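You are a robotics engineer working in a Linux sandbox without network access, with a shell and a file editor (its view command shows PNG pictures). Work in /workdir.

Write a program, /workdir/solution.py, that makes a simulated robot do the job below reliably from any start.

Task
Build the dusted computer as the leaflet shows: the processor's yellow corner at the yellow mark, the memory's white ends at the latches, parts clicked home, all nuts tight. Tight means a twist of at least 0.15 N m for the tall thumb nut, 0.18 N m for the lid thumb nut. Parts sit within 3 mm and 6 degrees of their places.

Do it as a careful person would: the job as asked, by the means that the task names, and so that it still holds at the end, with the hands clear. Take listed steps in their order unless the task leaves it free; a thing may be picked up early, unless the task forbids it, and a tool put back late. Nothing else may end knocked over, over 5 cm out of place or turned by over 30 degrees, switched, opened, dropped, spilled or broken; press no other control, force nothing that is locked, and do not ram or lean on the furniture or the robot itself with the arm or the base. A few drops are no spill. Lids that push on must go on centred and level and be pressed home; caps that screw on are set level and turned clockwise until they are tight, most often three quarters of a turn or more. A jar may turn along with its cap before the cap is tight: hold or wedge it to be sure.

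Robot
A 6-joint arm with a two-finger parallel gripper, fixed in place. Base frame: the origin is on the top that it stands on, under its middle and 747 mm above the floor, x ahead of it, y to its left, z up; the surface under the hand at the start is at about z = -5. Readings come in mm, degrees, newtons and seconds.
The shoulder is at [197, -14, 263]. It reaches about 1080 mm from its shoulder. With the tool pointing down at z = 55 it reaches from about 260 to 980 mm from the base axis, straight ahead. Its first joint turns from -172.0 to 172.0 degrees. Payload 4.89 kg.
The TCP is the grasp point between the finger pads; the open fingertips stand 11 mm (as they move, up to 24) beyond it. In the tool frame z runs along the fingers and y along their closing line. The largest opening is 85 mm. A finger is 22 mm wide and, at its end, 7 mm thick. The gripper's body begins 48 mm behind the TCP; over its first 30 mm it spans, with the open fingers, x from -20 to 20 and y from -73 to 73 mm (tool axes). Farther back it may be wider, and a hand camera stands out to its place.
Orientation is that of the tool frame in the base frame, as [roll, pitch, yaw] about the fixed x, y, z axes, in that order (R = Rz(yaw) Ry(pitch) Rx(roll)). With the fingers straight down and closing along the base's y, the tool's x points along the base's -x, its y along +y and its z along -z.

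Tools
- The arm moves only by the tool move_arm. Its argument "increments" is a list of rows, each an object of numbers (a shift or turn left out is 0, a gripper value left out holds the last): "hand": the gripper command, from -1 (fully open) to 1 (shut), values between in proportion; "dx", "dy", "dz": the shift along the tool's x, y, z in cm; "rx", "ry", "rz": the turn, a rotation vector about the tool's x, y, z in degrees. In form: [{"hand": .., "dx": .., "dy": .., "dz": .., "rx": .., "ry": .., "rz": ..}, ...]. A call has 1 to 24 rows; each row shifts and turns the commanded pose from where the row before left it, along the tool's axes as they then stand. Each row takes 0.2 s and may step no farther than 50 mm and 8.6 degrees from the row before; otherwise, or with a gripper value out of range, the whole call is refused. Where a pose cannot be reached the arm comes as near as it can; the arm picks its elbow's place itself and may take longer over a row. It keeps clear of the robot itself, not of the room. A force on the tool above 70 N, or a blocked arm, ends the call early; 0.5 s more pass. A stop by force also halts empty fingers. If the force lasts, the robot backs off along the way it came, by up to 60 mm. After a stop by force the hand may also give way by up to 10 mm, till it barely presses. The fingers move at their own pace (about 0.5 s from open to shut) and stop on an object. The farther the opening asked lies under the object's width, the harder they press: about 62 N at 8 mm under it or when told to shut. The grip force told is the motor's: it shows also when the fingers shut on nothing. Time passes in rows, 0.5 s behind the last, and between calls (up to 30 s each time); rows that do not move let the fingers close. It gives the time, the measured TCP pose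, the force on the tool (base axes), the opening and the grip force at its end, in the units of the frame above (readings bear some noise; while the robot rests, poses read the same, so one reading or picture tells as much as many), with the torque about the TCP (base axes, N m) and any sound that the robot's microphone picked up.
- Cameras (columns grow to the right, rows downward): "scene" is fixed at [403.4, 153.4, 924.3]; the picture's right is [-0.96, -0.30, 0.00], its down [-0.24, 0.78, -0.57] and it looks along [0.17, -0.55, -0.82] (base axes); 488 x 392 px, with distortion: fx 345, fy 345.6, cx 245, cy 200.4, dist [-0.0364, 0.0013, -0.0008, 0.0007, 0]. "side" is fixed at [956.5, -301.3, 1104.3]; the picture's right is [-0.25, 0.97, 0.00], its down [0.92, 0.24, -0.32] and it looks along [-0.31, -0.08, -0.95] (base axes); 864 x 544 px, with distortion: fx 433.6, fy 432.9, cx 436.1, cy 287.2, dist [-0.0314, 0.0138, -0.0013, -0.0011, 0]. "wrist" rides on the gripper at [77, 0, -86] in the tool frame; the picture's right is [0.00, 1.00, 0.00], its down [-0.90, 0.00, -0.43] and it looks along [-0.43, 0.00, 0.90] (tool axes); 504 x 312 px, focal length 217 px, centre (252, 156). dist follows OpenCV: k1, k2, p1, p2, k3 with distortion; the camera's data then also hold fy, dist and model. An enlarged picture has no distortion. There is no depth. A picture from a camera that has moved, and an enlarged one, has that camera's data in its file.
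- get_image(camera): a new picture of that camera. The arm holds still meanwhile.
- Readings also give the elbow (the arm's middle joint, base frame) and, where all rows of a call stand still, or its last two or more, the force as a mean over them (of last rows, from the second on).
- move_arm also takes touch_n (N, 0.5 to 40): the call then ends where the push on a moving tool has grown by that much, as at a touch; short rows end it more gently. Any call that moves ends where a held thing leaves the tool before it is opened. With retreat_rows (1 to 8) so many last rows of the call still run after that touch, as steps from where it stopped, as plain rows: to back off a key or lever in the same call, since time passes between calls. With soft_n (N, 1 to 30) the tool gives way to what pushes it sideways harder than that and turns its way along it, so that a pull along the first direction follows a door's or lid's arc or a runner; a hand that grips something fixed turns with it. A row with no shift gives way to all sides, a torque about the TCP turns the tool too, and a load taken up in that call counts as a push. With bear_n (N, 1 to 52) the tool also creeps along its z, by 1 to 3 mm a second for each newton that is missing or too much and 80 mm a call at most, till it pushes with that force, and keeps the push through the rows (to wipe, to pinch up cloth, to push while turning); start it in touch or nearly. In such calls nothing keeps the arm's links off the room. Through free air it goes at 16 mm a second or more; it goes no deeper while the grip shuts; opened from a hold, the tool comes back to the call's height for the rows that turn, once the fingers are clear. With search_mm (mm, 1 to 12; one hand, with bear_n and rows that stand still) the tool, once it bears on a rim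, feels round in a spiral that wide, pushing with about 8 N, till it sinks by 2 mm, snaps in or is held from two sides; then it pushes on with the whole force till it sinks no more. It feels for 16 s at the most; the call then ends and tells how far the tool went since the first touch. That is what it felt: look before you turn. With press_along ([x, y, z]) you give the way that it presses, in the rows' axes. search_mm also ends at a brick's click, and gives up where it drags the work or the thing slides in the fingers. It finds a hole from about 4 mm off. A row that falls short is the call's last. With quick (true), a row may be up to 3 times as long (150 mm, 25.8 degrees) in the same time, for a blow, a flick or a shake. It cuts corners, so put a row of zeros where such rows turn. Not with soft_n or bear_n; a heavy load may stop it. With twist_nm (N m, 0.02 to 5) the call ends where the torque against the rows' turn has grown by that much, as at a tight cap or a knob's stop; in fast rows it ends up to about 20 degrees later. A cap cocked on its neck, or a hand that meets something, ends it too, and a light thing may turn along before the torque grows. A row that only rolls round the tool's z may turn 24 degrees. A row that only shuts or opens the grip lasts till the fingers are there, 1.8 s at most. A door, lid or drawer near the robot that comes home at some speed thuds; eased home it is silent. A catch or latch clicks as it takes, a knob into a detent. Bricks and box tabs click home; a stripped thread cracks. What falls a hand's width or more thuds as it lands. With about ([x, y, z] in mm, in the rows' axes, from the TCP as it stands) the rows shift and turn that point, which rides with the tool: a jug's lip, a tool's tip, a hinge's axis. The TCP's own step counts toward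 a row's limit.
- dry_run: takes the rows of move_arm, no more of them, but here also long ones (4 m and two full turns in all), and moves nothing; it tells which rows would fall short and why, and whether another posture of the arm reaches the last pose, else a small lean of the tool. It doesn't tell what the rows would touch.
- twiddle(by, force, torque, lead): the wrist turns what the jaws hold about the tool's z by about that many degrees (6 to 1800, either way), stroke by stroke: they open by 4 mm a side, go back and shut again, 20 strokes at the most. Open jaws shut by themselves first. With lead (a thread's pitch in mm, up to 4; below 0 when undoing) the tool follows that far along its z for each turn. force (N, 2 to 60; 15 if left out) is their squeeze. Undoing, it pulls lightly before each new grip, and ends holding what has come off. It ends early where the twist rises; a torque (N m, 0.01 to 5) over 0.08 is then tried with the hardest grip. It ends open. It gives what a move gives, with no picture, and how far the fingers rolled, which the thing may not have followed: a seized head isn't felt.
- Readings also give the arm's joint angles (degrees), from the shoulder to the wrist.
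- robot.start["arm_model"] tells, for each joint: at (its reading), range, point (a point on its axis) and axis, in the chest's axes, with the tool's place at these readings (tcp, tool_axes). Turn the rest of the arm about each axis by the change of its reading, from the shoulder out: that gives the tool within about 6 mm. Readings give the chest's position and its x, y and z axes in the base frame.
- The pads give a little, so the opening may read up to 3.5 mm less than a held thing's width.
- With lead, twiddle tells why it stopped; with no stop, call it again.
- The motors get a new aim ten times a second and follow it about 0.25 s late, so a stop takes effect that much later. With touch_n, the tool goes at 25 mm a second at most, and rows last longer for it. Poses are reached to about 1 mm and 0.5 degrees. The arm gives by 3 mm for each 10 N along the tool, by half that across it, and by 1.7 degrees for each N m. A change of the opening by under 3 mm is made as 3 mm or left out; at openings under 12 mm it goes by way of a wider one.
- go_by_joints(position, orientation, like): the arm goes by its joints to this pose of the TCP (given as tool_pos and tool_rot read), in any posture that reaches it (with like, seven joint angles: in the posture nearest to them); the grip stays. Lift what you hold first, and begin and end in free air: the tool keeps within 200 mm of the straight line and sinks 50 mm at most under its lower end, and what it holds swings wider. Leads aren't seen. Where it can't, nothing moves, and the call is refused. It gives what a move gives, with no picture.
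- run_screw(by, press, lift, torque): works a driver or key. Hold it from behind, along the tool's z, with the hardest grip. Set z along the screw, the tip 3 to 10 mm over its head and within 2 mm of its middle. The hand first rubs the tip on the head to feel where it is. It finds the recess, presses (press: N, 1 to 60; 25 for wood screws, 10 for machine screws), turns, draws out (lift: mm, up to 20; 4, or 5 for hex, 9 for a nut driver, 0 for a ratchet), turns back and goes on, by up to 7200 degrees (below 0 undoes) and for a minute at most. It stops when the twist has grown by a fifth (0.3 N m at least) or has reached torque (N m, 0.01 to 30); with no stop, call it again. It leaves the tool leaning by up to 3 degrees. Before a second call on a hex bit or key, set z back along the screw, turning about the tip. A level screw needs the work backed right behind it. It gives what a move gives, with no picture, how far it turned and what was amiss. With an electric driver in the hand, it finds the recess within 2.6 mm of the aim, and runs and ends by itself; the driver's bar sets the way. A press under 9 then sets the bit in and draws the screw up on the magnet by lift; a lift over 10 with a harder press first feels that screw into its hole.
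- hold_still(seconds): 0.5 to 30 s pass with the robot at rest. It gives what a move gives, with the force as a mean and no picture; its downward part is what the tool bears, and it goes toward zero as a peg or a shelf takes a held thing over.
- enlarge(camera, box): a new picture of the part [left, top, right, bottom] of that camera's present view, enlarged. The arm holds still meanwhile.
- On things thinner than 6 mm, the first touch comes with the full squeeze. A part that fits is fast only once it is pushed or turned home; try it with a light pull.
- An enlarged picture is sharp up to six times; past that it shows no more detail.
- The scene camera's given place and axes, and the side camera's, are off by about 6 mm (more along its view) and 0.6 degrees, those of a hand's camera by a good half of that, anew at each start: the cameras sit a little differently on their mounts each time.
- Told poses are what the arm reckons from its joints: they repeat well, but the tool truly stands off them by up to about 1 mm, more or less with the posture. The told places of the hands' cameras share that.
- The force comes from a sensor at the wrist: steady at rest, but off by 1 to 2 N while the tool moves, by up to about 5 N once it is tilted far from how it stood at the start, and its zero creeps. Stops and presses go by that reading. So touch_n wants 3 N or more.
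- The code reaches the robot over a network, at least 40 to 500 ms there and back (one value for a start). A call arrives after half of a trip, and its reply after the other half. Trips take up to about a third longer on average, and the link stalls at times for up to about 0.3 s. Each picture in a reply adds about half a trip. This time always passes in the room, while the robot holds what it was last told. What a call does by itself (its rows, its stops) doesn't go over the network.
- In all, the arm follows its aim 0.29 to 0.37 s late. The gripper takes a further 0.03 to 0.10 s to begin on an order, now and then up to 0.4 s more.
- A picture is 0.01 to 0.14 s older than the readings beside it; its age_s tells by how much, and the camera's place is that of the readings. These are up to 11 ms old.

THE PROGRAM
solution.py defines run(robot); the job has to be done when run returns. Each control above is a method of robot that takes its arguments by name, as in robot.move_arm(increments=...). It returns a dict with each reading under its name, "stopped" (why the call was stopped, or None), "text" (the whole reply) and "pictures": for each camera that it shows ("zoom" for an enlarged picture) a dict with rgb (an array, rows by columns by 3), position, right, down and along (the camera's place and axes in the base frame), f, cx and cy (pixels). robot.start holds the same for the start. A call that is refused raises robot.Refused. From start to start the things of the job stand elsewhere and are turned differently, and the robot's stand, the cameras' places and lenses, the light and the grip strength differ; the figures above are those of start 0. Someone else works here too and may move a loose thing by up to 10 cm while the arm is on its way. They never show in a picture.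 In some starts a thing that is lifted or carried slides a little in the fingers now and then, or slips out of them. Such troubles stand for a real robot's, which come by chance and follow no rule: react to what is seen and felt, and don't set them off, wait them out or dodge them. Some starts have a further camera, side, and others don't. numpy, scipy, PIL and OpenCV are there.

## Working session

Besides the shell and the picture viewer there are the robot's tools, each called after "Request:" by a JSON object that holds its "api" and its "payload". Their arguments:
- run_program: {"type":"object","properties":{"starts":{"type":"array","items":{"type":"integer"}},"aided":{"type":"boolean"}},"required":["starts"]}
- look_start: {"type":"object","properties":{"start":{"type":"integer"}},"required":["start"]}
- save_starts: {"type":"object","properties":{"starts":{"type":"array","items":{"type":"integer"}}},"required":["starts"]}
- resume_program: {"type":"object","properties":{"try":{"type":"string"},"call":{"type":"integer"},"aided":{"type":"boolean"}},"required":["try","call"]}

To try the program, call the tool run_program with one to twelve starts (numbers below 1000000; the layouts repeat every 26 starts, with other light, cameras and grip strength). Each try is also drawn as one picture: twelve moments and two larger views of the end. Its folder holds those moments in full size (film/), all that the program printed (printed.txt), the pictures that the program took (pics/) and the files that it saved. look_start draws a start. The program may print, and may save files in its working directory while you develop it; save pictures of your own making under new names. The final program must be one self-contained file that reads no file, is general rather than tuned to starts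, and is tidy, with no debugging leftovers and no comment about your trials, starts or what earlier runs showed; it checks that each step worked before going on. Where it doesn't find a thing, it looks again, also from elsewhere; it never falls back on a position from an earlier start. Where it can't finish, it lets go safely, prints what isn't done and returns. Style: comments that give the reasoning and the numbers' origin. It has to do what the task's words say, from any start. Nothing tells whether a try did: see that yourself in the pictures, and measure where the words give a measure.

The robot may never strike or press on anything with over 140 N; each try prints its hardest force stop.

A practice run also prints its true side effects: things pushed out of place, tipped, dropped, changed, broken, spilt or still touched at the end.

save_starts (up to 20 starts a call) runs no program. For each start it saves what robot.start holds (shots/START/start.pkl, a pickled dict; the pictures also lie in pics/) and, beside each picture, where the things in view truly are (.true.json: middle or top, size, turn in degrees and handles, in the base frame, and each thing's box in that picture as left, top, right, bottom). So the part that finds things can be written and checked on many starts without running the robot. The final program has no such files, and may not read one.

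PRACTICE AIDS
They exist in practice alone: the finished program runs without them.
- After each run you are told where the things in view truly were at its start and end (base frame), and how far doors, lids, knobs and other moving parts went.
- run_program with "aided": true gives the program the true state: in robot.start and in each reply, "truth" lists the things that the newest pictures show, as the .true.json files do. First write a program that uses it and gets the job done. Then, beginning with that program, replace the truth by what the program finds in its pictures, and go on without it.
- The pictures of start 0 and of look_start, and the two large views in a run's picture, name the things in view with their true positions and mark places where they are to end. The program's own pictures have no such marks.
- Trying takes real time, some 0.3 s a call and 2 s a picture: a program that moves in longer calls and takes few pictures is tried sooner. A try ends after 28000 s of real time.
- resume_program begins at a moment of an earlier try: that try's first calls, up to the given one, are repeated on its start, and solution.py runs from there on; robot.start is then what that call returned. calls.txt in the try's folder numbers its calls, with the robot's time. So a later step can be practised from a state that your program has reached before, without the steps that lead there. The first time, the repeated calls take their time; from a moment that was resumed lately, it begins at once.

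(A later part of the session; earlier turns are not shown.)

Request:
{"api": "run_program", "payload": {"starts": [1,6], "aided": true}}

```text
start 1: the program ran to its end; ended at 25 s after 28 calls; force stops 0; side effects: none; picture: runs/023_start1/film.png
truly, at the start (base frame, mm): computer frame middle [760.0, -185.0, 42.0], turned 177.0 degrees; processor middle [391.0, -305.0, 18.0], turned -175.0 degrees; heat sink middle [1056.0, 8.0, 6.0], turned 89.0 degrees; window lid middle [1083.0, -194.0, 4.0], turned 111.0 degrees; tall thumb nut middle [564.0, -37.0, 1.0], turned 131.0 degrees; tall thumb nut middle [570.0, -128.0, 1.0], turned 151.0 degrees; cooling fan middle [877.0, -11.0, -3.0], turned -80.0 degrees; memory stick middle [581.0, -248.0, 10.0], turned -175.0 degrees; memory stick middle [541.0, -252.0, 10.0], turned -175.0 degrees; network card middle [446.0, -260.0, 18.0], turned 95.0 degrees; power module middle [427.0, -64.0, -4.0], turned -100.0 degrees; solid state drive middle [497.0, -256.0, 28.0], turned -175.0 degrees; lid thumb nut middle [508.0, -14.0, -2.0], turned -172.0 degrees; lid thumb nut middle [433.0, -141.0, -2.0], turned 132.0 degrees; parts holder middle [477.0, -257.0, 3.0], turned -175.0 degrees
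truly, at the end (base frame, mm): computer frame middle [760.0, -185.0, 42.0], turned 177.0 degrees; processor middle [391.0, -305.0, 18.0], turned -175.0 degrees; heat sink middle [1056.0, 8.0, 6.0], turned 89.0 degrees; window lid middle [1083.0, -194.0, 4.0], turned 111.0 degrees; tall thumb nut middle [564.0, -37.0, 1.0], turned 131.0 degrees; tall thumb nut middle [570.0, -128.0, 1.0], turned 151.0 degrees; cooling fan middle [877.0, -11.0, -3.0], turned -80.0 degrees; memory stick middle [581.0, -248.0, 10.0], turned -175.0 degrees; memory stick middle [541.0, -252.0, 10.0], turned -175.0 degrees; network card middle [446.0, -260.0, 18.0], turned 95.0 degrees; power module middle [427.0, -64.0, -4.0], turned -100.0 degrees; solid state drive middle [497.0, -256.0, 28.0], turned -175.0 degrees; lid thumb nut middle [508.0, -14.0, -2.0], turned -172.0 degrees; lid thumb nut middle [433.0, -141.0, -2.0], turned 132.0 degrees
                                                 ~~~~~~~~~~~~^^^^^^^^^^^^^^^^^^^^^^^^^^^^^^
  File "solution.py", line 446, in colour_score
    seen = np.concatenate([view.likeness(colour, apply(T, points[view.faces(points, shape, T, others)]))
                                                                 ~~~~~~~~~~^^^^^^^^^^^^^^^^^^^^^^^^^^
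  File "solution.py", line 301, in faces
    if shape.distance(spots).min() < -1:  # spots inside a thing stand for its whole body
       ~~~~~~~~~~~~~~^^^^^^^
  File "solution.py", line 194, in distance
    middle, half, is_round = map(np.array, zip(*self.solids))
    ^^^^^^^^^^^^^^^^^^^^^^
ValueError: not enough values to unpack (expected 3, got 0)

start 6: the program ran to its end; ended at 21 s after 28 calls; force stops 0; side effects: none; picture: runs/023_start6/film.png
truly, at the start (base frame, mm): computer frame middle [769.0, -189.0, 52.0], turned -174.0 degrees; processor middle [401.0, -277.0, 27.0], turned -171.0 degrees; heat sink middle [991.0, 36.0, 15.0], turned 152.0 degrees; window lid middle [1052.0, -151.0, 14.0], turned -174.0 degrees; tall thumb nut middle [594.0, 34.0, 10.0], turned -47.0 degrees; tall thumb nut middle [529.0, -74.0, 10.0], turned -20.0 degrees; cooling fan middle [752.0, 49.0, 7.0], turned 102.0 degrees; memory stick middle [586.0, -206.0, 20.0], turned -171.0 degrees; memory stick middle [547.0, -212.0, 20.0], turned -171.0 degrees; network card middle [453.0, -228.0, 28.0], turned 99.0 degrees; power module middle [473.0, -325.0, 5.0], turned -153.0 degrees; solid state drive middle [503.0, -219.0, 38.0], turned -171.0 degrees; lid thumb nut middle [362.0, -82.0, 7.0], turned 131.0 degrees; lid thumb nut middle [413.0, -24.0, 7.0], turned 174.0 degrees; parts holder middle [484.0, -223.0, 12.0], turned -171.0 degrees
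truly, at the end (base frame, mm): computer frame middle [769.0, -189.0, 52.0], turned -174.0 degrees; processor middle [401.0, -277.0, 27.0], turned -171.0 degrees; heat sink middle [991.0, 36.0, 15.0], turned 152.0 degrees; window lid middle [1052.0, -151.0, 14.0], turned -174.0 degrees; tall thumb nut middle [594.0, 34.0, 10.0], turned -47.0 degrees; tall thumb nut middle [529.0, -74.0, 10.0], turned -20.0 degrees; cooling fan middle [752.0, 49.0, 7.0], turned 102.0 degrees; memory stick middle [586.0, -206.0, 20.0], turned -171.0 degrees; memory stick middle [547.0, -212.0, 20.0], turned -171.0 degrees; network card middle [453.0, -228.0, 28.0], turned 99.0 degrees; power module middle [473.0, -325.0, 5.0], turned -153.0 degrees; solid state drive middle [503.0, -219.0, 38.0], turned -171.0 degrees; lid thumb nut middle [362.0, -82.0, 7.0], turned 131.0 degrees; lid thumb nut middle [413.0, -24.0, 7.0], turned 174.0 degrees
                                                 ~~~~~~~~~~~~^^^^^^^^^^^^^^^^^^^^^^^^^^^^^^
  File "solution.py", line 446, in colour_score
    seen = np.concatenate([view.likeness(colour, apply(T, points[view.faces(points, shape, T, others)]))
                                                                 ~~~~~~~~~~^^^^^^^^^^^^^^^^^^^^^^^^^^
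  File "solution.py", line 301, in faces
    if shape.distance(spots).min() < -1:  # spots inside a thing stand for its whole body
       ~~~~~~~~~~~~~~^^^^^^^
  File "solution.py", line 194, in distance
    middle, half, is_round = map(np.array, zip(*self.solids))
    ^^^^^^^^^^^^^^^^^^^^^^
ValueError: not enough values to unpack (expected 3, got 0)
```

```bash
cd /workdir && wc -l src/*.py && cat src/00_head.py src/10_geometry.py src/20_shape.py
```

```text
   15 src/00_head.py
   82 src/10_geometry.py
  107 src/20_shape.py
  295 src/30_vision.py
   62 src/40_kinematics.py
  242 src/50_things.py
  226 src/55_kit.py
  155 src/60_arm.py
  187 src/70_bench.py
  221 src/75_eyes.py
  219 src/80_builder.py
 1811 total
"""Build the open frame computer in the order of its leaflet.

Everything is located by fitting the kit's known shapes to the hand camera's
pictures. Each part is looked at before it is gripped, again in the hand above
its place, and once more after it has been built in.
"""

import itertools
from functools import cached_property, lru_cache

import cv2
import numpy as np
from scipy.spatial.transform import Rotation


# ---------------------------------------------------------------- geometry
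# Poses are 4x4 matrices; lengths are in mm and angles in degrees.

X, Y, Z = np.eye(3)


def pose(rotation=None, place=(0, 0, 0)):
    out = np.eye(4)
    if rotation is not None:
        out[:3, :3] = rotation
    out[:3, 3] = place
    return out


def shift(x=0.0, y=0.0, z=0.0):
    return pose(None, (x, y, z))


def turn(axis, degrees):
    return pose(cv2.Rodrigues(np.radians(degrees) * np.asarray(axis, float))[0])


def flat(x, y, z, heading):
    return shift(x, y, z) @ turn(Z, heading)


def from_twist(twist):
    """Pose from three shifts and a rotation vector."""
    return shift(*twist[:3]) @ turn(twist[3:], 1)


def to_twist(T):
    return np.r_[T[:3, 3], np.degrees(Rotation.from_matrix(T[:3, :3]).as_rotvec())]


def inv(T):
    return pose(T[:3, :3].T, -T[:3, :3].T @ T[:3, 3])


def apply(T, points):
    return np.asarray(points, float) @ T[:3, :3].T + T[:3, 3]


def norm(v):
    return np.linalg.norm(v, axis=-1)


def unit(v):
    return v / norm(v)[..., None]


def bearing(v):
    return np.degrees(np.arctan2(v[1], v[0]))


def wrap(degrees, period=360):
    return (degrees + period / 2) % period - period / 2


def angle_between(a, b):
    return np.degrees(np.arctan2(norm(np.cross(a, b)), np.dot(a, b)))


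def apart(A, B):
    """Distance and angle between two poses."""
    twist = to_twist(inv(A) @ B)
    return norm(twist[:3]), norm(twist[3:])


def blend(A, B, share):
    return A @ from_twist(share * to_twist(inv(A) @ B))


def level(T):
    """The same place and heading with z straight up."""
    return flat(*T[:3, 3], bearing(T[:3, 0]))


def lattice(*axes):
    return np.stack(np.meshgrid(*axes, indexing="ij"), -1).reshape(-1, len(axes)).astype(float)


# ------------------------------------------------------------------ shapes

class Shape:
    """What is known of a thing's form, in its own frame.

    Edges are what a picture shows of it. Solids (upright boxes and rods) hide
    edges and are what the hand must keep clear of. Spots are points of known
    colour that tell it from other things and tell its ends apart.
    """

    def __init__(self, spacing):
        self.spacing, self.extent = spacing, 0.0
        self.points, self.tangents = np.zeros((0, 3)), np.zeros((0, 3))
        self.solids, self.barrels, self.spots = [], [], {}

    def _add(self, points, tangents):
        self.points = np.vstack([self.points, points])
        self.tangents = np.vstack([self.tangents, np.broadcast_to(tangents, points.shape)])

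    def _shares(self, length, least):
        count = max(least, int(length / self.spacing))
        return (np.arange(count)[:, None] + 0.5) / count

    def line(self, a, b):
        way = np.subtract(b, a)
        # Short edges get their points closer, since they alone tell how far a long thing has slid.
        self._add(a + self._shares(norm(way), int(np.clip(norm(way), 1, 6))) * way, way / norm(way))

    def loop(self, corners):
        for a, b in zip(corners, corners[1:] + corners[:1]):
            self.line(a, b)

    def rect(self, x, y, size_x, size_y, z):
        self.loop([(x + i * size_x / 2, y + j * size_y / 2, z) for i, j in CORNERS])

    def ring(self, x, y, radius, z):
        angle = 2 * np.pi * self._shares(2 * np.pi * radius, 10)
        self._add((x, y, z) + radius * (np.cos(angle) * X + np.sin(angle) * Y),
                  np.cos(angle) * Y - np.sin(angle) * X)

    def solid(self, x, y, size_x, size_y, foot, top, is_round=False):
        self.solids.append((np.array([x, y, (foot + top) / 2]),
                            np.array([size_x, size_y, top - foot]) / 2, is_round))
        self.extent = max(self.extent, norm([abs(x) + size_x / 2, abs(y) + size_y / 2, top]))

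    def box(self, x, y, size_x, size_y, foot, top, top_only=False):
        self.solid(x, y, size_x, size_y, foot, top)
        self.rect(x, y, size_x, size_y, top)
        if not top_only:
            self.rect(x, y, size_x, size_y, foot)
            for i, j in CORNERS:
                corner = (x + i * size_x / 2, y + j * size_y / 2)
                self.line(corner + (foot,), corner + (top,))

    def rod(self, x, y, radius, foot, top, top_only=False):
        self.solid(x, y, 2 * radius, 2 * radius, foot, top, True)
        self.ring(x, y, radius, top)
        if not top_only:
            self.ring(x, y, radius, foot)
            self.barrels.append((x, y, radius, foot, top))

    def spot(self, colour, *points):
        self.spots[colour] = np.array([*self.spots.get(colour, ()), *points], float)

    def outline(self, eye):
        """Edge points and tangents for an eye; a rod's flanks depend on where that is."""
        points, tangents = [self.points], [self.tangents]
        for x, y, radius, foot, top in self.barrels:
            sight = eye[:2] - (x, y)
            for side in (-1, 1):
                angle = np.arctan2(sight[1], sight[0]) + side * np.arccos(min(1, radius / norm(sight)))
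                start = np.array([x + radius * np.cos(angle), y + radius * np.sin(angle), foot])
                points.append(start + self._shares(top - foot, 2) * (top - foot) * Z)
                tangents.append(np.broadcast_to(Z, points[-1].shape))
        return np.vstack(points), np.vstack(tangents)

    def hides(self, points, eye, grow=-0.12):
        """Which points a solid hides. Solids are shrunk a hair so as not to hide their own rims."""
        hidden = np.zeros(len(points), bool)
        sight = eye - points
        sight[abs(sight) < 1e-9] = 1e-9
        for middle, half, is_round in self.solids:
            start = points - middle
            a, b = (-half - grow - start) / sight, (half + grow - start) / sight
            enter, leave = np.minimum(a, b).max(1), np.maximum(a, b).min(1)
            if is_round:
                square = (sight[:, :2] ** 2).sum(1)
                nearest = -(start[:, :2] * sight[:, :2]).sum(1) / square
                chord = nearest ** 2 - ((start[:, :2] ** 2).sum(1) - (half[0] + grow) ** 2) / square
                chord = np.sqrt(np.maximum(chord, 0))
                enter, leave = np.maximum(enter, nearest - chord), np.minimum(leave, nearest + chord)
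            hidden |= np.maximum(enter, 0) < np.minimum(leave, 1)
        return hidden

    def distance(self, points):
        """Distance of each point from the nearest solid, below zero inside."""
        middle, half, is_round = map(np.array, zip(*self.solids))
        offset = points[:, None] - middle
        over = abs(offset) - half
        over[:, is_round, 0] = norm(offset[:, is_round, :2]) - half[is_round, 0]
        over[:, is_round, 1] = -np.inf
        return (norm(np.maximum(over, 0)) + np.minimum(over.max(2), 0)).min(1)


CORNERS = ((1, 1), (-1, 1), (-1, -1), (1, -1))
```

```bash
cd /workdir && cat src/30_vision.py src/40_kinematics.py
```

```text
# ------------------------------------------------------------------ vision

def camera_pose(picture):
    axes = np.array([picture["right"], picture["down"], picture["along"]], float).T
    return pose(Rotation.from_matrix(axes).as_matrix(), picture["position"])


def sample(image, pixels):
    """Bilinear samples at an array of pixel positions (pixel centres lie at halves)."""
    flat_pixels = (pixels.reshape(-1, 2) - 0.5).astype(np.float32)
    padded = np.zeros((-(-max(len(flat_pixels), 1) // 1024) * 1024, 2), np.float32)
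    padded[:len(flat_pixels)] = flat_pixels
    values = cv2.remap(image, padded.reshape(-1, 1024, 2), None, cv2.INTER_LINEAR, borderMode=cv2.BORDER_REPLICATE)
    return values.reshape(len(padded), -1)[:len(flat_pixels)].reshape(pixels.shape[:-1] + image.shape[2:])


class Mount:
    """How a camera truly sits against how it is told to, and the mat's colour in its pictures."""

    def __init__(self):
        self.error = np.eye(4)
        self.mat = None


class View:
    """A picture with its camera. Blinds are (shape, pose) pairs that stand in its way."""

    def __init__(self, picture, mount, blinds=()):
        self.rgb = np.asarray(picture["rgb"])
        self.told, self.mount, self.blinds = camera_pose(picture), mount, list(blinds)
        self.focal, self.centre = picture["f"], np.array([picture["cx"], picture["cy"]])
        self.size = np.array(self.rgb.shape[1::-1])
        self.mat = np.log(np.float32(np.median(self.rgb, (0, 1)) if mount.mat is None else mount.mat) + 4)
        # The root evens out contrast between dark and bright things; the
        # scaling evens out the exposure.
        bright = max(np.percentile(self.rgb, 90), 30)
        self.tones = cv2.GaussianBlur(np.sqrt(self.rgb / bright).astype(np.float32), (0, 0), 0.7)

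    @property
    def camera(self):
        return self.told @ self.mount.error

    @cached_property
    def hues(self):
        """For each pixel the logarithms of red / green, blue / green and brightness / the mat's,
        and how much that brightness varies within a few millimetres."""
        logs = np.log(cv2.GaussianBlur(self.rgb.astype(np.float32), (0, 0), 0.8) + 4)
        bright = logs.mean(2) - self.mat.mean()
        width = 2 * self.focal / max(self.told[2, 3], 100)
        ripple = cv2.GaussianBlur(abs(bright - cv2.GaussianBlur(bright, (0, 0), width / 2)), (0, 0), 1.5 * width)
        return np.dstack([logs[..., 0] - logs[..., 1], logs[..., 2] - logs[..., 1], bright, ripple])

    def likeness(self, colour, points=None):
        """How like a colour the picture is, at points or all over, from 0 to 1; "not ..." is the reverse."""
        if colour.startswith("not "):
            return 1 - self.likeness(colour[4:], points)
        hues = self.hues if points is None else sample(self.hues, self.project(points))
        if colour == "striped":
            return np.clip(hues[..., 3] / 0.08 - 0.4, 0, 1)
        if colour == "mat":
            beyond = (hues[..., :3] - (self.mat[[0, 2, 1]] - self.mat[1])) ** 2 / MAT_RANGE ** 2
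        else:
            low, high = np.float32(COLOURS[colour]).T
            beyond = (hues[..., :3] - np.clip(hues[..., :3], low, high)) / HUE_BLUR
        return np.exp(-np.einsum("...k,...k", beyond, beyond))

    def project(self, points, T=None, camera=None):
        to_camera = inv(self.camera if camera is None else camera)
        local = apply(to_camera if T is None else to_camera @ T, points)
        return self.centre + self.focal * local[..., :2] / np.maximum(local[..., 2:], 1)

    def inside(self, pixels, margin=2):
        return ((pixels > margin) & (pixels < self.size - margin)).all(-1)

    def on_plane(self, pixels, height):
        """Where the sight lines through pixels meet a level plane."""
        slopes = (np.asarray(pixels, float) - self.centre) / self.focal
        rays = np.concatenate([slopes, np.ones_like(slopes[..., :1])], -1) @ self.camera[:3, :3].T
        eye = self.camera[:3, 3]
        return eye + rays * (height - eye[2]) / np.minimum(rays[..., 2:], -1e-3)

    def scale(self, point):
        """Pixels for each millimetre at a point."""
        return self.focal / max(apply(inv(self.camera), point)[2], 1)

    def sees(self, points, shape, T, others=()):
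        """Which of a shape's points are in the picture with nothing before them."""
        eye = self.camera[:3, 3]
        seen = self.inside(self.project(points, T))
        seen[seen] = ~shape.hides(points[seen], apply(inv(T), eye))
        for other, place in [*self.blinds, *others]:
            seen[seen] = ~other.hides(apply(inv(place) @ T, points[seen]), apply(inv(place), eye), 0.3)
        return seen

    def faces(self, spots, shape, T, others=()):
        """Which of a shape's spots show their colour: those seen at more than a grazing 12 degrees."""
        if shape.distance(spots).min() < -1:  # spots inside a thing stand for its whole body
            return self.sees(spots, Shape(1), T, others)
        sight = apply(inv(T), self.camera[:3, 3]) - spots
        return self.sees(spots, shape, T, others) & (shape.distance(spots + 3 * sight / norm(sight)[:, None]) > 0.6)

    def outline(self, shape, T, others=()):
        """A shape's visible edge points (own frame), their pixels and their normals in the picture."""
        points, tangents = shape.outline(apply(inv(T), self.camera[:3, 3]))
        seen = self.sees(points, shape, T, others)
        points, tangents = points[seen], tangents[seen]
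        pixels = self.project(points, T)
        along = self.project(points + 0.1 * tangents, T) - pixels
        # An edge that points at the eye shrinks to a dot and has no direction.
        keep = norm(along) > 0.025 * self.scale(T[:3, 3])
        along = along[keep] / norm(along[keep])[:, None]
        return points[keep], pixels[keep], along[:, ::-1] * (1, -1)

    def edges_near(self, pixels, normals, reach):
        """The offset along each normal to the likeliest edge, and that edge's contrast."""
        steps = np.arange(-int(reach) - 2, int(reach) + 3)
        tangents = normals[:, ::-1] * (-1, 1)
        across = pixels[:, None] + steps[:, None] * normals[:, None]
        profile = sum(sample(self.tones, across + k * tangents[:, None]) for k in (-3, -1.5, 0, 1.5, 3)) / 5
        slope = norm(profile[:, 2:] - profile[:, :-2])
        left, middle, right = slope[:, :-2], slope[:, 1:-1], slope[:, 2:]
        peaks = (middle >= left) & (middle > right)
        # Nearness counts as well as contrast, or a bold neighbour would win over the true edge.
        merit = peaks * np.sqrt(np.maximum(middle - FAINT_EDGE / 2, 0)) * np.exp(-(steps[2:-2] / reach) ** 2)
        best = np.arange(len(pixels)), merit.argmax(1)
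        bend = np.minimum(left[best] - 2 * middle[best] + right[best], -1e-6)
        offset = steps[2:-2][best[1]] + np.clip(0.5 * (left[best] - right[best]) / bend, -0.5, 0.5)
        return offset, middle[best] * (merit[best] > 0)


FAINT_EDGE = 0.035  # contrast in tones over two pixels; the grain reaches about half of it


class Fit:
    """A fitted pose, with the share of its edge points that have an edge close by."""

    def __init__(self, T, support, count):
        self.T, self.support, self.count, self.merit = T, support, count, 0.0


def best_of(fits):
    return max(fits, key=lambda fit: fit.merit, default=Fit(None, 0.0, 0))


def match_edges(views, shape, T, reach_mm, others):
    matches = []
    for view in views:
        points, pixels, normals = view.outline(shape, T, others)
        if len(points):
            scale = view.scale(apply(T, points.mean(0)))
            reach = max(2.0, reach_mm * scale)
            offset, contrast = view.edges_near(pixels, normals, reach)
            weight = np.clip(contrast / FAINT_EDGE - 0.7, 0, 2) / 2
            matches.append((view, points, normals, pixels + offset[:, None] * normals, weight, reach, scale))
    return matches


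def fit_edges(views, shape, guess, doubt, reach_mm, others=(), pivot=np.eye(4), mount=None, start=np.zeros(6)):
    """Move a shape from a guessed pose till its edges lie on those in the pictures.

    doubt gives how far the guess may be off (three shifts, three turns) in the
    frame pivot, which is fixed to the shape; it holds what a picture cannot
    tell. With mount, the camera's mounting error is fitted along with it.
    """
    doubt = np.r_[doubt, MOUNT_DOUBT] if mount else np.asarray(doubt, float)
    x = np.r_[start, to_twist(mount.error)] if mount else start

    def placed(x):
        return guess @ pivot @ from_twist(x[:6]) @ inv(pivot)

    def misses(x):
        T = placed(x)
        return np.concatenate([
            ((view.project(points, T, view.told @ from_twist(x[6:]) if mount else None) - found) * normals).sum(1)
            for view, points, normals, found, *_ in matches])

    reaches = [reach_mm]
    while reaches[-1] > 0.4:
        reaches.append(0.7 * reaches[-1])
    for reach in reaches + reaches[-1:]:
        matches = match_edges(views, shape, placed(x), reach, others)
        if sum(len(match[1]) for match in matches) < 12:
            return Fit(guess, 0.0, 0)
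        weight, width, scale = (np.concatenate([np.broadcast_to(m[k], len(m[1])) for m in matches]) for k in (4, 5, 6))
        miss = misses(x)
        slopes = np.array([(misses(x + step) - miss) / 0.01 for step in 0.01 * np.eye(len(x))]).T
        for _ in range(4):
            # Neighbouring points share their errors, so each counts as a third of the window.
            trust = weight / (1 + (miss / (0.35 * width)) ** 2) ** 2 / (0.35 * width) ** 2
            step = -np.linalg.solve(slopes.T @ (trust[:, None] * slopes) + np.diag(doubt ** -2.0),
                                    slopes.T @ (trust * miss) + x / doubt ** 2)
            x, miss = x + step, miss + slopes @ step
        if mount:
            mount.error = from_twist(x[6:])
    close = (abs(miss) < np.maximum(1.0, 0.3 * scale)) & (weight > 0.15)
    return Fit(placed(x), close.mean(), len(close))


def fit_closely(views, shape, guess, doubt, others, pivot):
    """A fit that is begun from several sides, since a single one can be caught by a neighbouring edge."""
    def offset(fit):
        return to_twist(inv(guess @ pivot) @ fit.T @ pivot)

    def best(starts, reach):
        fits = [fit_edges(views, shape, guess, doubt, reach, others, pivot, start=start) for start in starts]
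        for fit in fits:
            fit.merit = fit.support * colour_score(views, shape, fit.T, others)
        return max(fits, key=lambda fit: fit.support + fit.merit / 4 - 0.02 * norm(offset(fit) / doubt) ** 2)

    # The shifts and turns that move the farthest edges by a millimetre.
    sizes = np.repeat([1, np.degrees(1 / norm(apply(inv(pivot), shape.points)).max())], 3)
    found = np.zeros(6)
    for nudge, reach in ((3.5, 2), (1, 0.8)):
        steps = nudge * np.diag(sizes)[2 * np.array(doubt) > nudge * sizes]
        fit = best([found, *(found + steps), *(found - steps)], reach)
        found = offset(fit)
    return fit


MOUNT_DOUBT = (4, 4, 5, 0.4, 0.4, 0.4)  # a hand camera is off by a good 3 mm and 0.3 degrees


# The ranges of View.hues that each colour covers under changing light.
COLOURS = {
    "blue": ((-1.6, -0.22), (0.38, 1.2), (-1.4, 0.3)),
    "dark": ((-0.18, 0.04), (-0.02, 0.2), (-3.0, -0.5)),
    "gold": ((-0.02, 0.28), (-2.5, -0.6), (-1.0, 0.8)),
    "green": ((-1.3, -0.42), (-0.4, 0.0), (-1.3, 0.0)),
    "grey": ((-0.14, 0.04), (-0.02, 0.16), (-0.9, 1.5)),
    "orange": ((0.25, 0.8), (-1.8, -0.33), (-0.7, 0.5)),
    "pale": ((-0.14, 0.04), (-0.05, 0.13), (0.05, 2.0)),
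    "red": ((0.45, 1.8), (-0.6, 0.3), (-1.3, 0.2)),
}
HUE_BLUR = np.float32([0.1, 0.13, 0.25])
MAT_RANGE = np.float32([0.09, 0.09, 0.55])


def colour_score(views, shape, T, others=()):
    """How well a shape's visible spots have their colours: the geometric mean over its colours."""
    scores = []
    for colour, points in shape.spots.items():
        seen = np.concatenate([view.likeness(colour, apply(T, points[view.faces(points, shape, T, others)]))
                               for view in views])
        if len(seen):
            scores.append(seen.mean())
    return np.prod(scores) ** (1 / len(scores)) if scores else 0.0


def colour_search(view, shape, rest, period, middle, radius, most):
    """The poses on a level plane, within a radius of a middle, where the spots match best.

    rest is how the thing lies on the plane, and period the turn after which it looks the same.
    """
    spots = {colour: apply(rest, points) for colour, points in shape.spots.items()}
    extent = max(norm(points[:, :2]).max() for points in spots.values())
    step = np.clip(extent / 20, 1.5, 4)
    inner, rim = int(radius / step) + 1, int(extent / step) + 2
    corner, side = middle[:2] - (inner + rim) * step, 2 * inner + 1
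    lens = np.array([[view.focal, 0, view.centre[0] - 0.5], [0, view.focal, view.centre[1] - 0.5], [0, 0, 1]])
    picture = lru_cache(maxsize=None)(view.likeness)

    @lru_cache(maxsize=None)
    def from_above(colour, height):
        plane = np.array([[step, 0, corner[0]], [0, step, corner[1]], [0, 0, middle[2] + height], [0, 0, 1]])
        return cv2.warpPerspective(picture(colour), lens @ inv(view.camera)[:3] @ plane, (side + 2 * rim,) * 2,
                                   flags=cv2.INTER_LINEAR | cv2.WARP_INVERSE_MAP)

    best, best_heading = np.zeros((2, side, side), np.float32)
    for heading in np.linspace(0, period, int(np.radians(period) * extent / step / 1.5) + 1, endpoint=False):
        score = 1
        for colour, points in spots.items():
            cells = np.rint(apply(turn(Z, heading), points) / step).astype(int)
            score = score * sum(from_above(colour, k * step)[rim + j:, rim + i:][:side, :side]
                                for i, j, k in cells) / len(cells)
        best_heading[score > best] = heading
        best = np.maximum(best, score)
    found = []
    while len(found) < most and best.max() > 0.3 ** len(spots):
        j, i = np.unravel_index(best.argmax(), best.shape)
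        found.append(flat(*(corner + step * (rim + np.array([i, j]))), middle[2], best_heading[j, i]) @ rest)
        cv2.circle(best, (int(i), int(j)), int(extent / step / 4), 0, -1)
    return found


def sightings(view, shape, rest, period, middle, radius, others=(), most=8):
    """Fits of a shape in a view, each with a merit made of its colours and its edges, best first."""
    fits, reach = [], 3 + np.ptp(shape.points) / 60
    for guess in colour_search(view, shape, rest, period, np.asarray(middle, float), radius, most):
        fit = fit_edges([view], shape, guess, (6, 6, 0.05, 0.02, 0.02, 10), reach, others, inv(rest))
        whole = len(shape.points) - shape.hides(shape.points, apply(inv(fit.T), view.camera[:3, 3])).sum()
        fit.merit = fit.support * min(1, fit.count / (0.7 * whole)) * colour_score([view], shape, fit.T, others)
        fits.append(fit)
    return sorted(fits, key=lambda fit: -fit.merit)


# -------------------------------------------------------------- kinematics

class Kinematics:
    """Closed-form joint angles for the posture that the arm starts in (elbow up, wrist outward)."""

    def __init__(self, start):
        model = start["arm_model"]
        points = np.array(model["point"]) + start["chest position"]
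        across = np.array(model["axis"][1])
        in_plane = points - np.outer(points @ across, across)
        self.root = points[0]
        self.upper_arm, self.forearm = norm(in_plane[3] - in_plane[1]), norm(in_plane[4] - in_plane[3])
        tcp = np.add(model["tcp"], start["chest position"])
        self.sideways = (tcp - self.root) @ across
        self.wrist = abs((tcp - points[4]) @ model["axis"][5])
        self.hand = abs((tcp - points[5]) @ model["axis"][6])
        self.low, self.high = np.array(model["range"]).T

    def solve(self, T):
        """Joint angles, the reach left over (mm) and the links as (from, to, radius); None if out of reach."""
        tool_x, _, tool_z, tcp = T[:3].T
        wrist = tcp - self.hand * tool_z - self.root
        if norm(wrist[:2]) < self.sideways + 40:
            return None
        swing = np.arctan2(wrist[1], wrist[0]) - np.arcsin(self.sideways / norm(wrist[:2]))
        out, across = np.array([np.cos(swing), np.sin(swing), 0]), np.array([-np.sin(swing), np.cos(swing), 0])
        pitch = np.arctan2(-tool_z @ out, -tool_z[2])
        link = np.cos(pitch) * out - np.sin(pitch) * Z
        end = wrist - self.wrist * link - self.sideways * across
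        bend = (end @ end - self.upper_arm ** 2 - self.forearm ** 2) / (2 * self.upper_arm * self.forearm)
        if abs(bend) >= 1:
            return None
        elbow = np.arccos(bend)
        shoulder = np.arctan2(end @ out, end[2]) - np.arctan2(self.forearm * np.sin(elbow),
                                                              self.upper_arm + self.forearm * bend)
        roll = np.arctan2(-tool_x @ np.cross(tool_z, link), -tool_x @ link)
        joints = np.degrees([swing, shoulder, 0, elbow, shoulder + elbow - pitch, np.arccos(tool_z @ across), roll])
        if (joints < self.low).any() or (joints > self.high).any():
            return None
        knee = self.upper_arm * (np.sin(shoulder) * out + np.cos(shoulder) * Z)
        side = self.sideways * across
        links = [(side, knee + side, 60), (knee, end, 45), (end - 15 * across, end + side, 42),
                 (end + side - 15 * link, wrist, 42), (wrist - 15 * tool_z, wrist + 90 * tool_z, 42)]
        links = [(self.root + a, self.root + b, radius) for a, b, radius in links]
        return joints, self.upper_arm + self.forearm - norm(end), links

    def tool_at(self, joints):
        swing, shoulder, _, elbow, wrist, splay, roll = np.radians(joints)
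        out, across = np.array([np.cos(swing), np.sin(swing), 0]), np.array([-np.sin(swing), np.cos(swing), 0])

        def ray(angle):
            return np.sin(angle) * out + np.cos(angle) * Z

        pitch = shoulder + elbow - wrist
        link = ray(pitch + np.pi / 2)
        tool_z = np.cos(splay) * across - np.sin(splay) * ray(pitch)
        tool_x = -np.cos(roll) * link - np.sin(roll) * np.cross(tool_z, link)
        tcp = (self.root + self.upper_arm * ray(shoulder) + self.forearm * ray(shoulder + elbow)
               + self.sideways * across + self.wrist * link + self.hand * tool_z)
        return pose(np.array([tool_x, np.cross(tool_z, tool_x), tool_z]).T, tcp)
```

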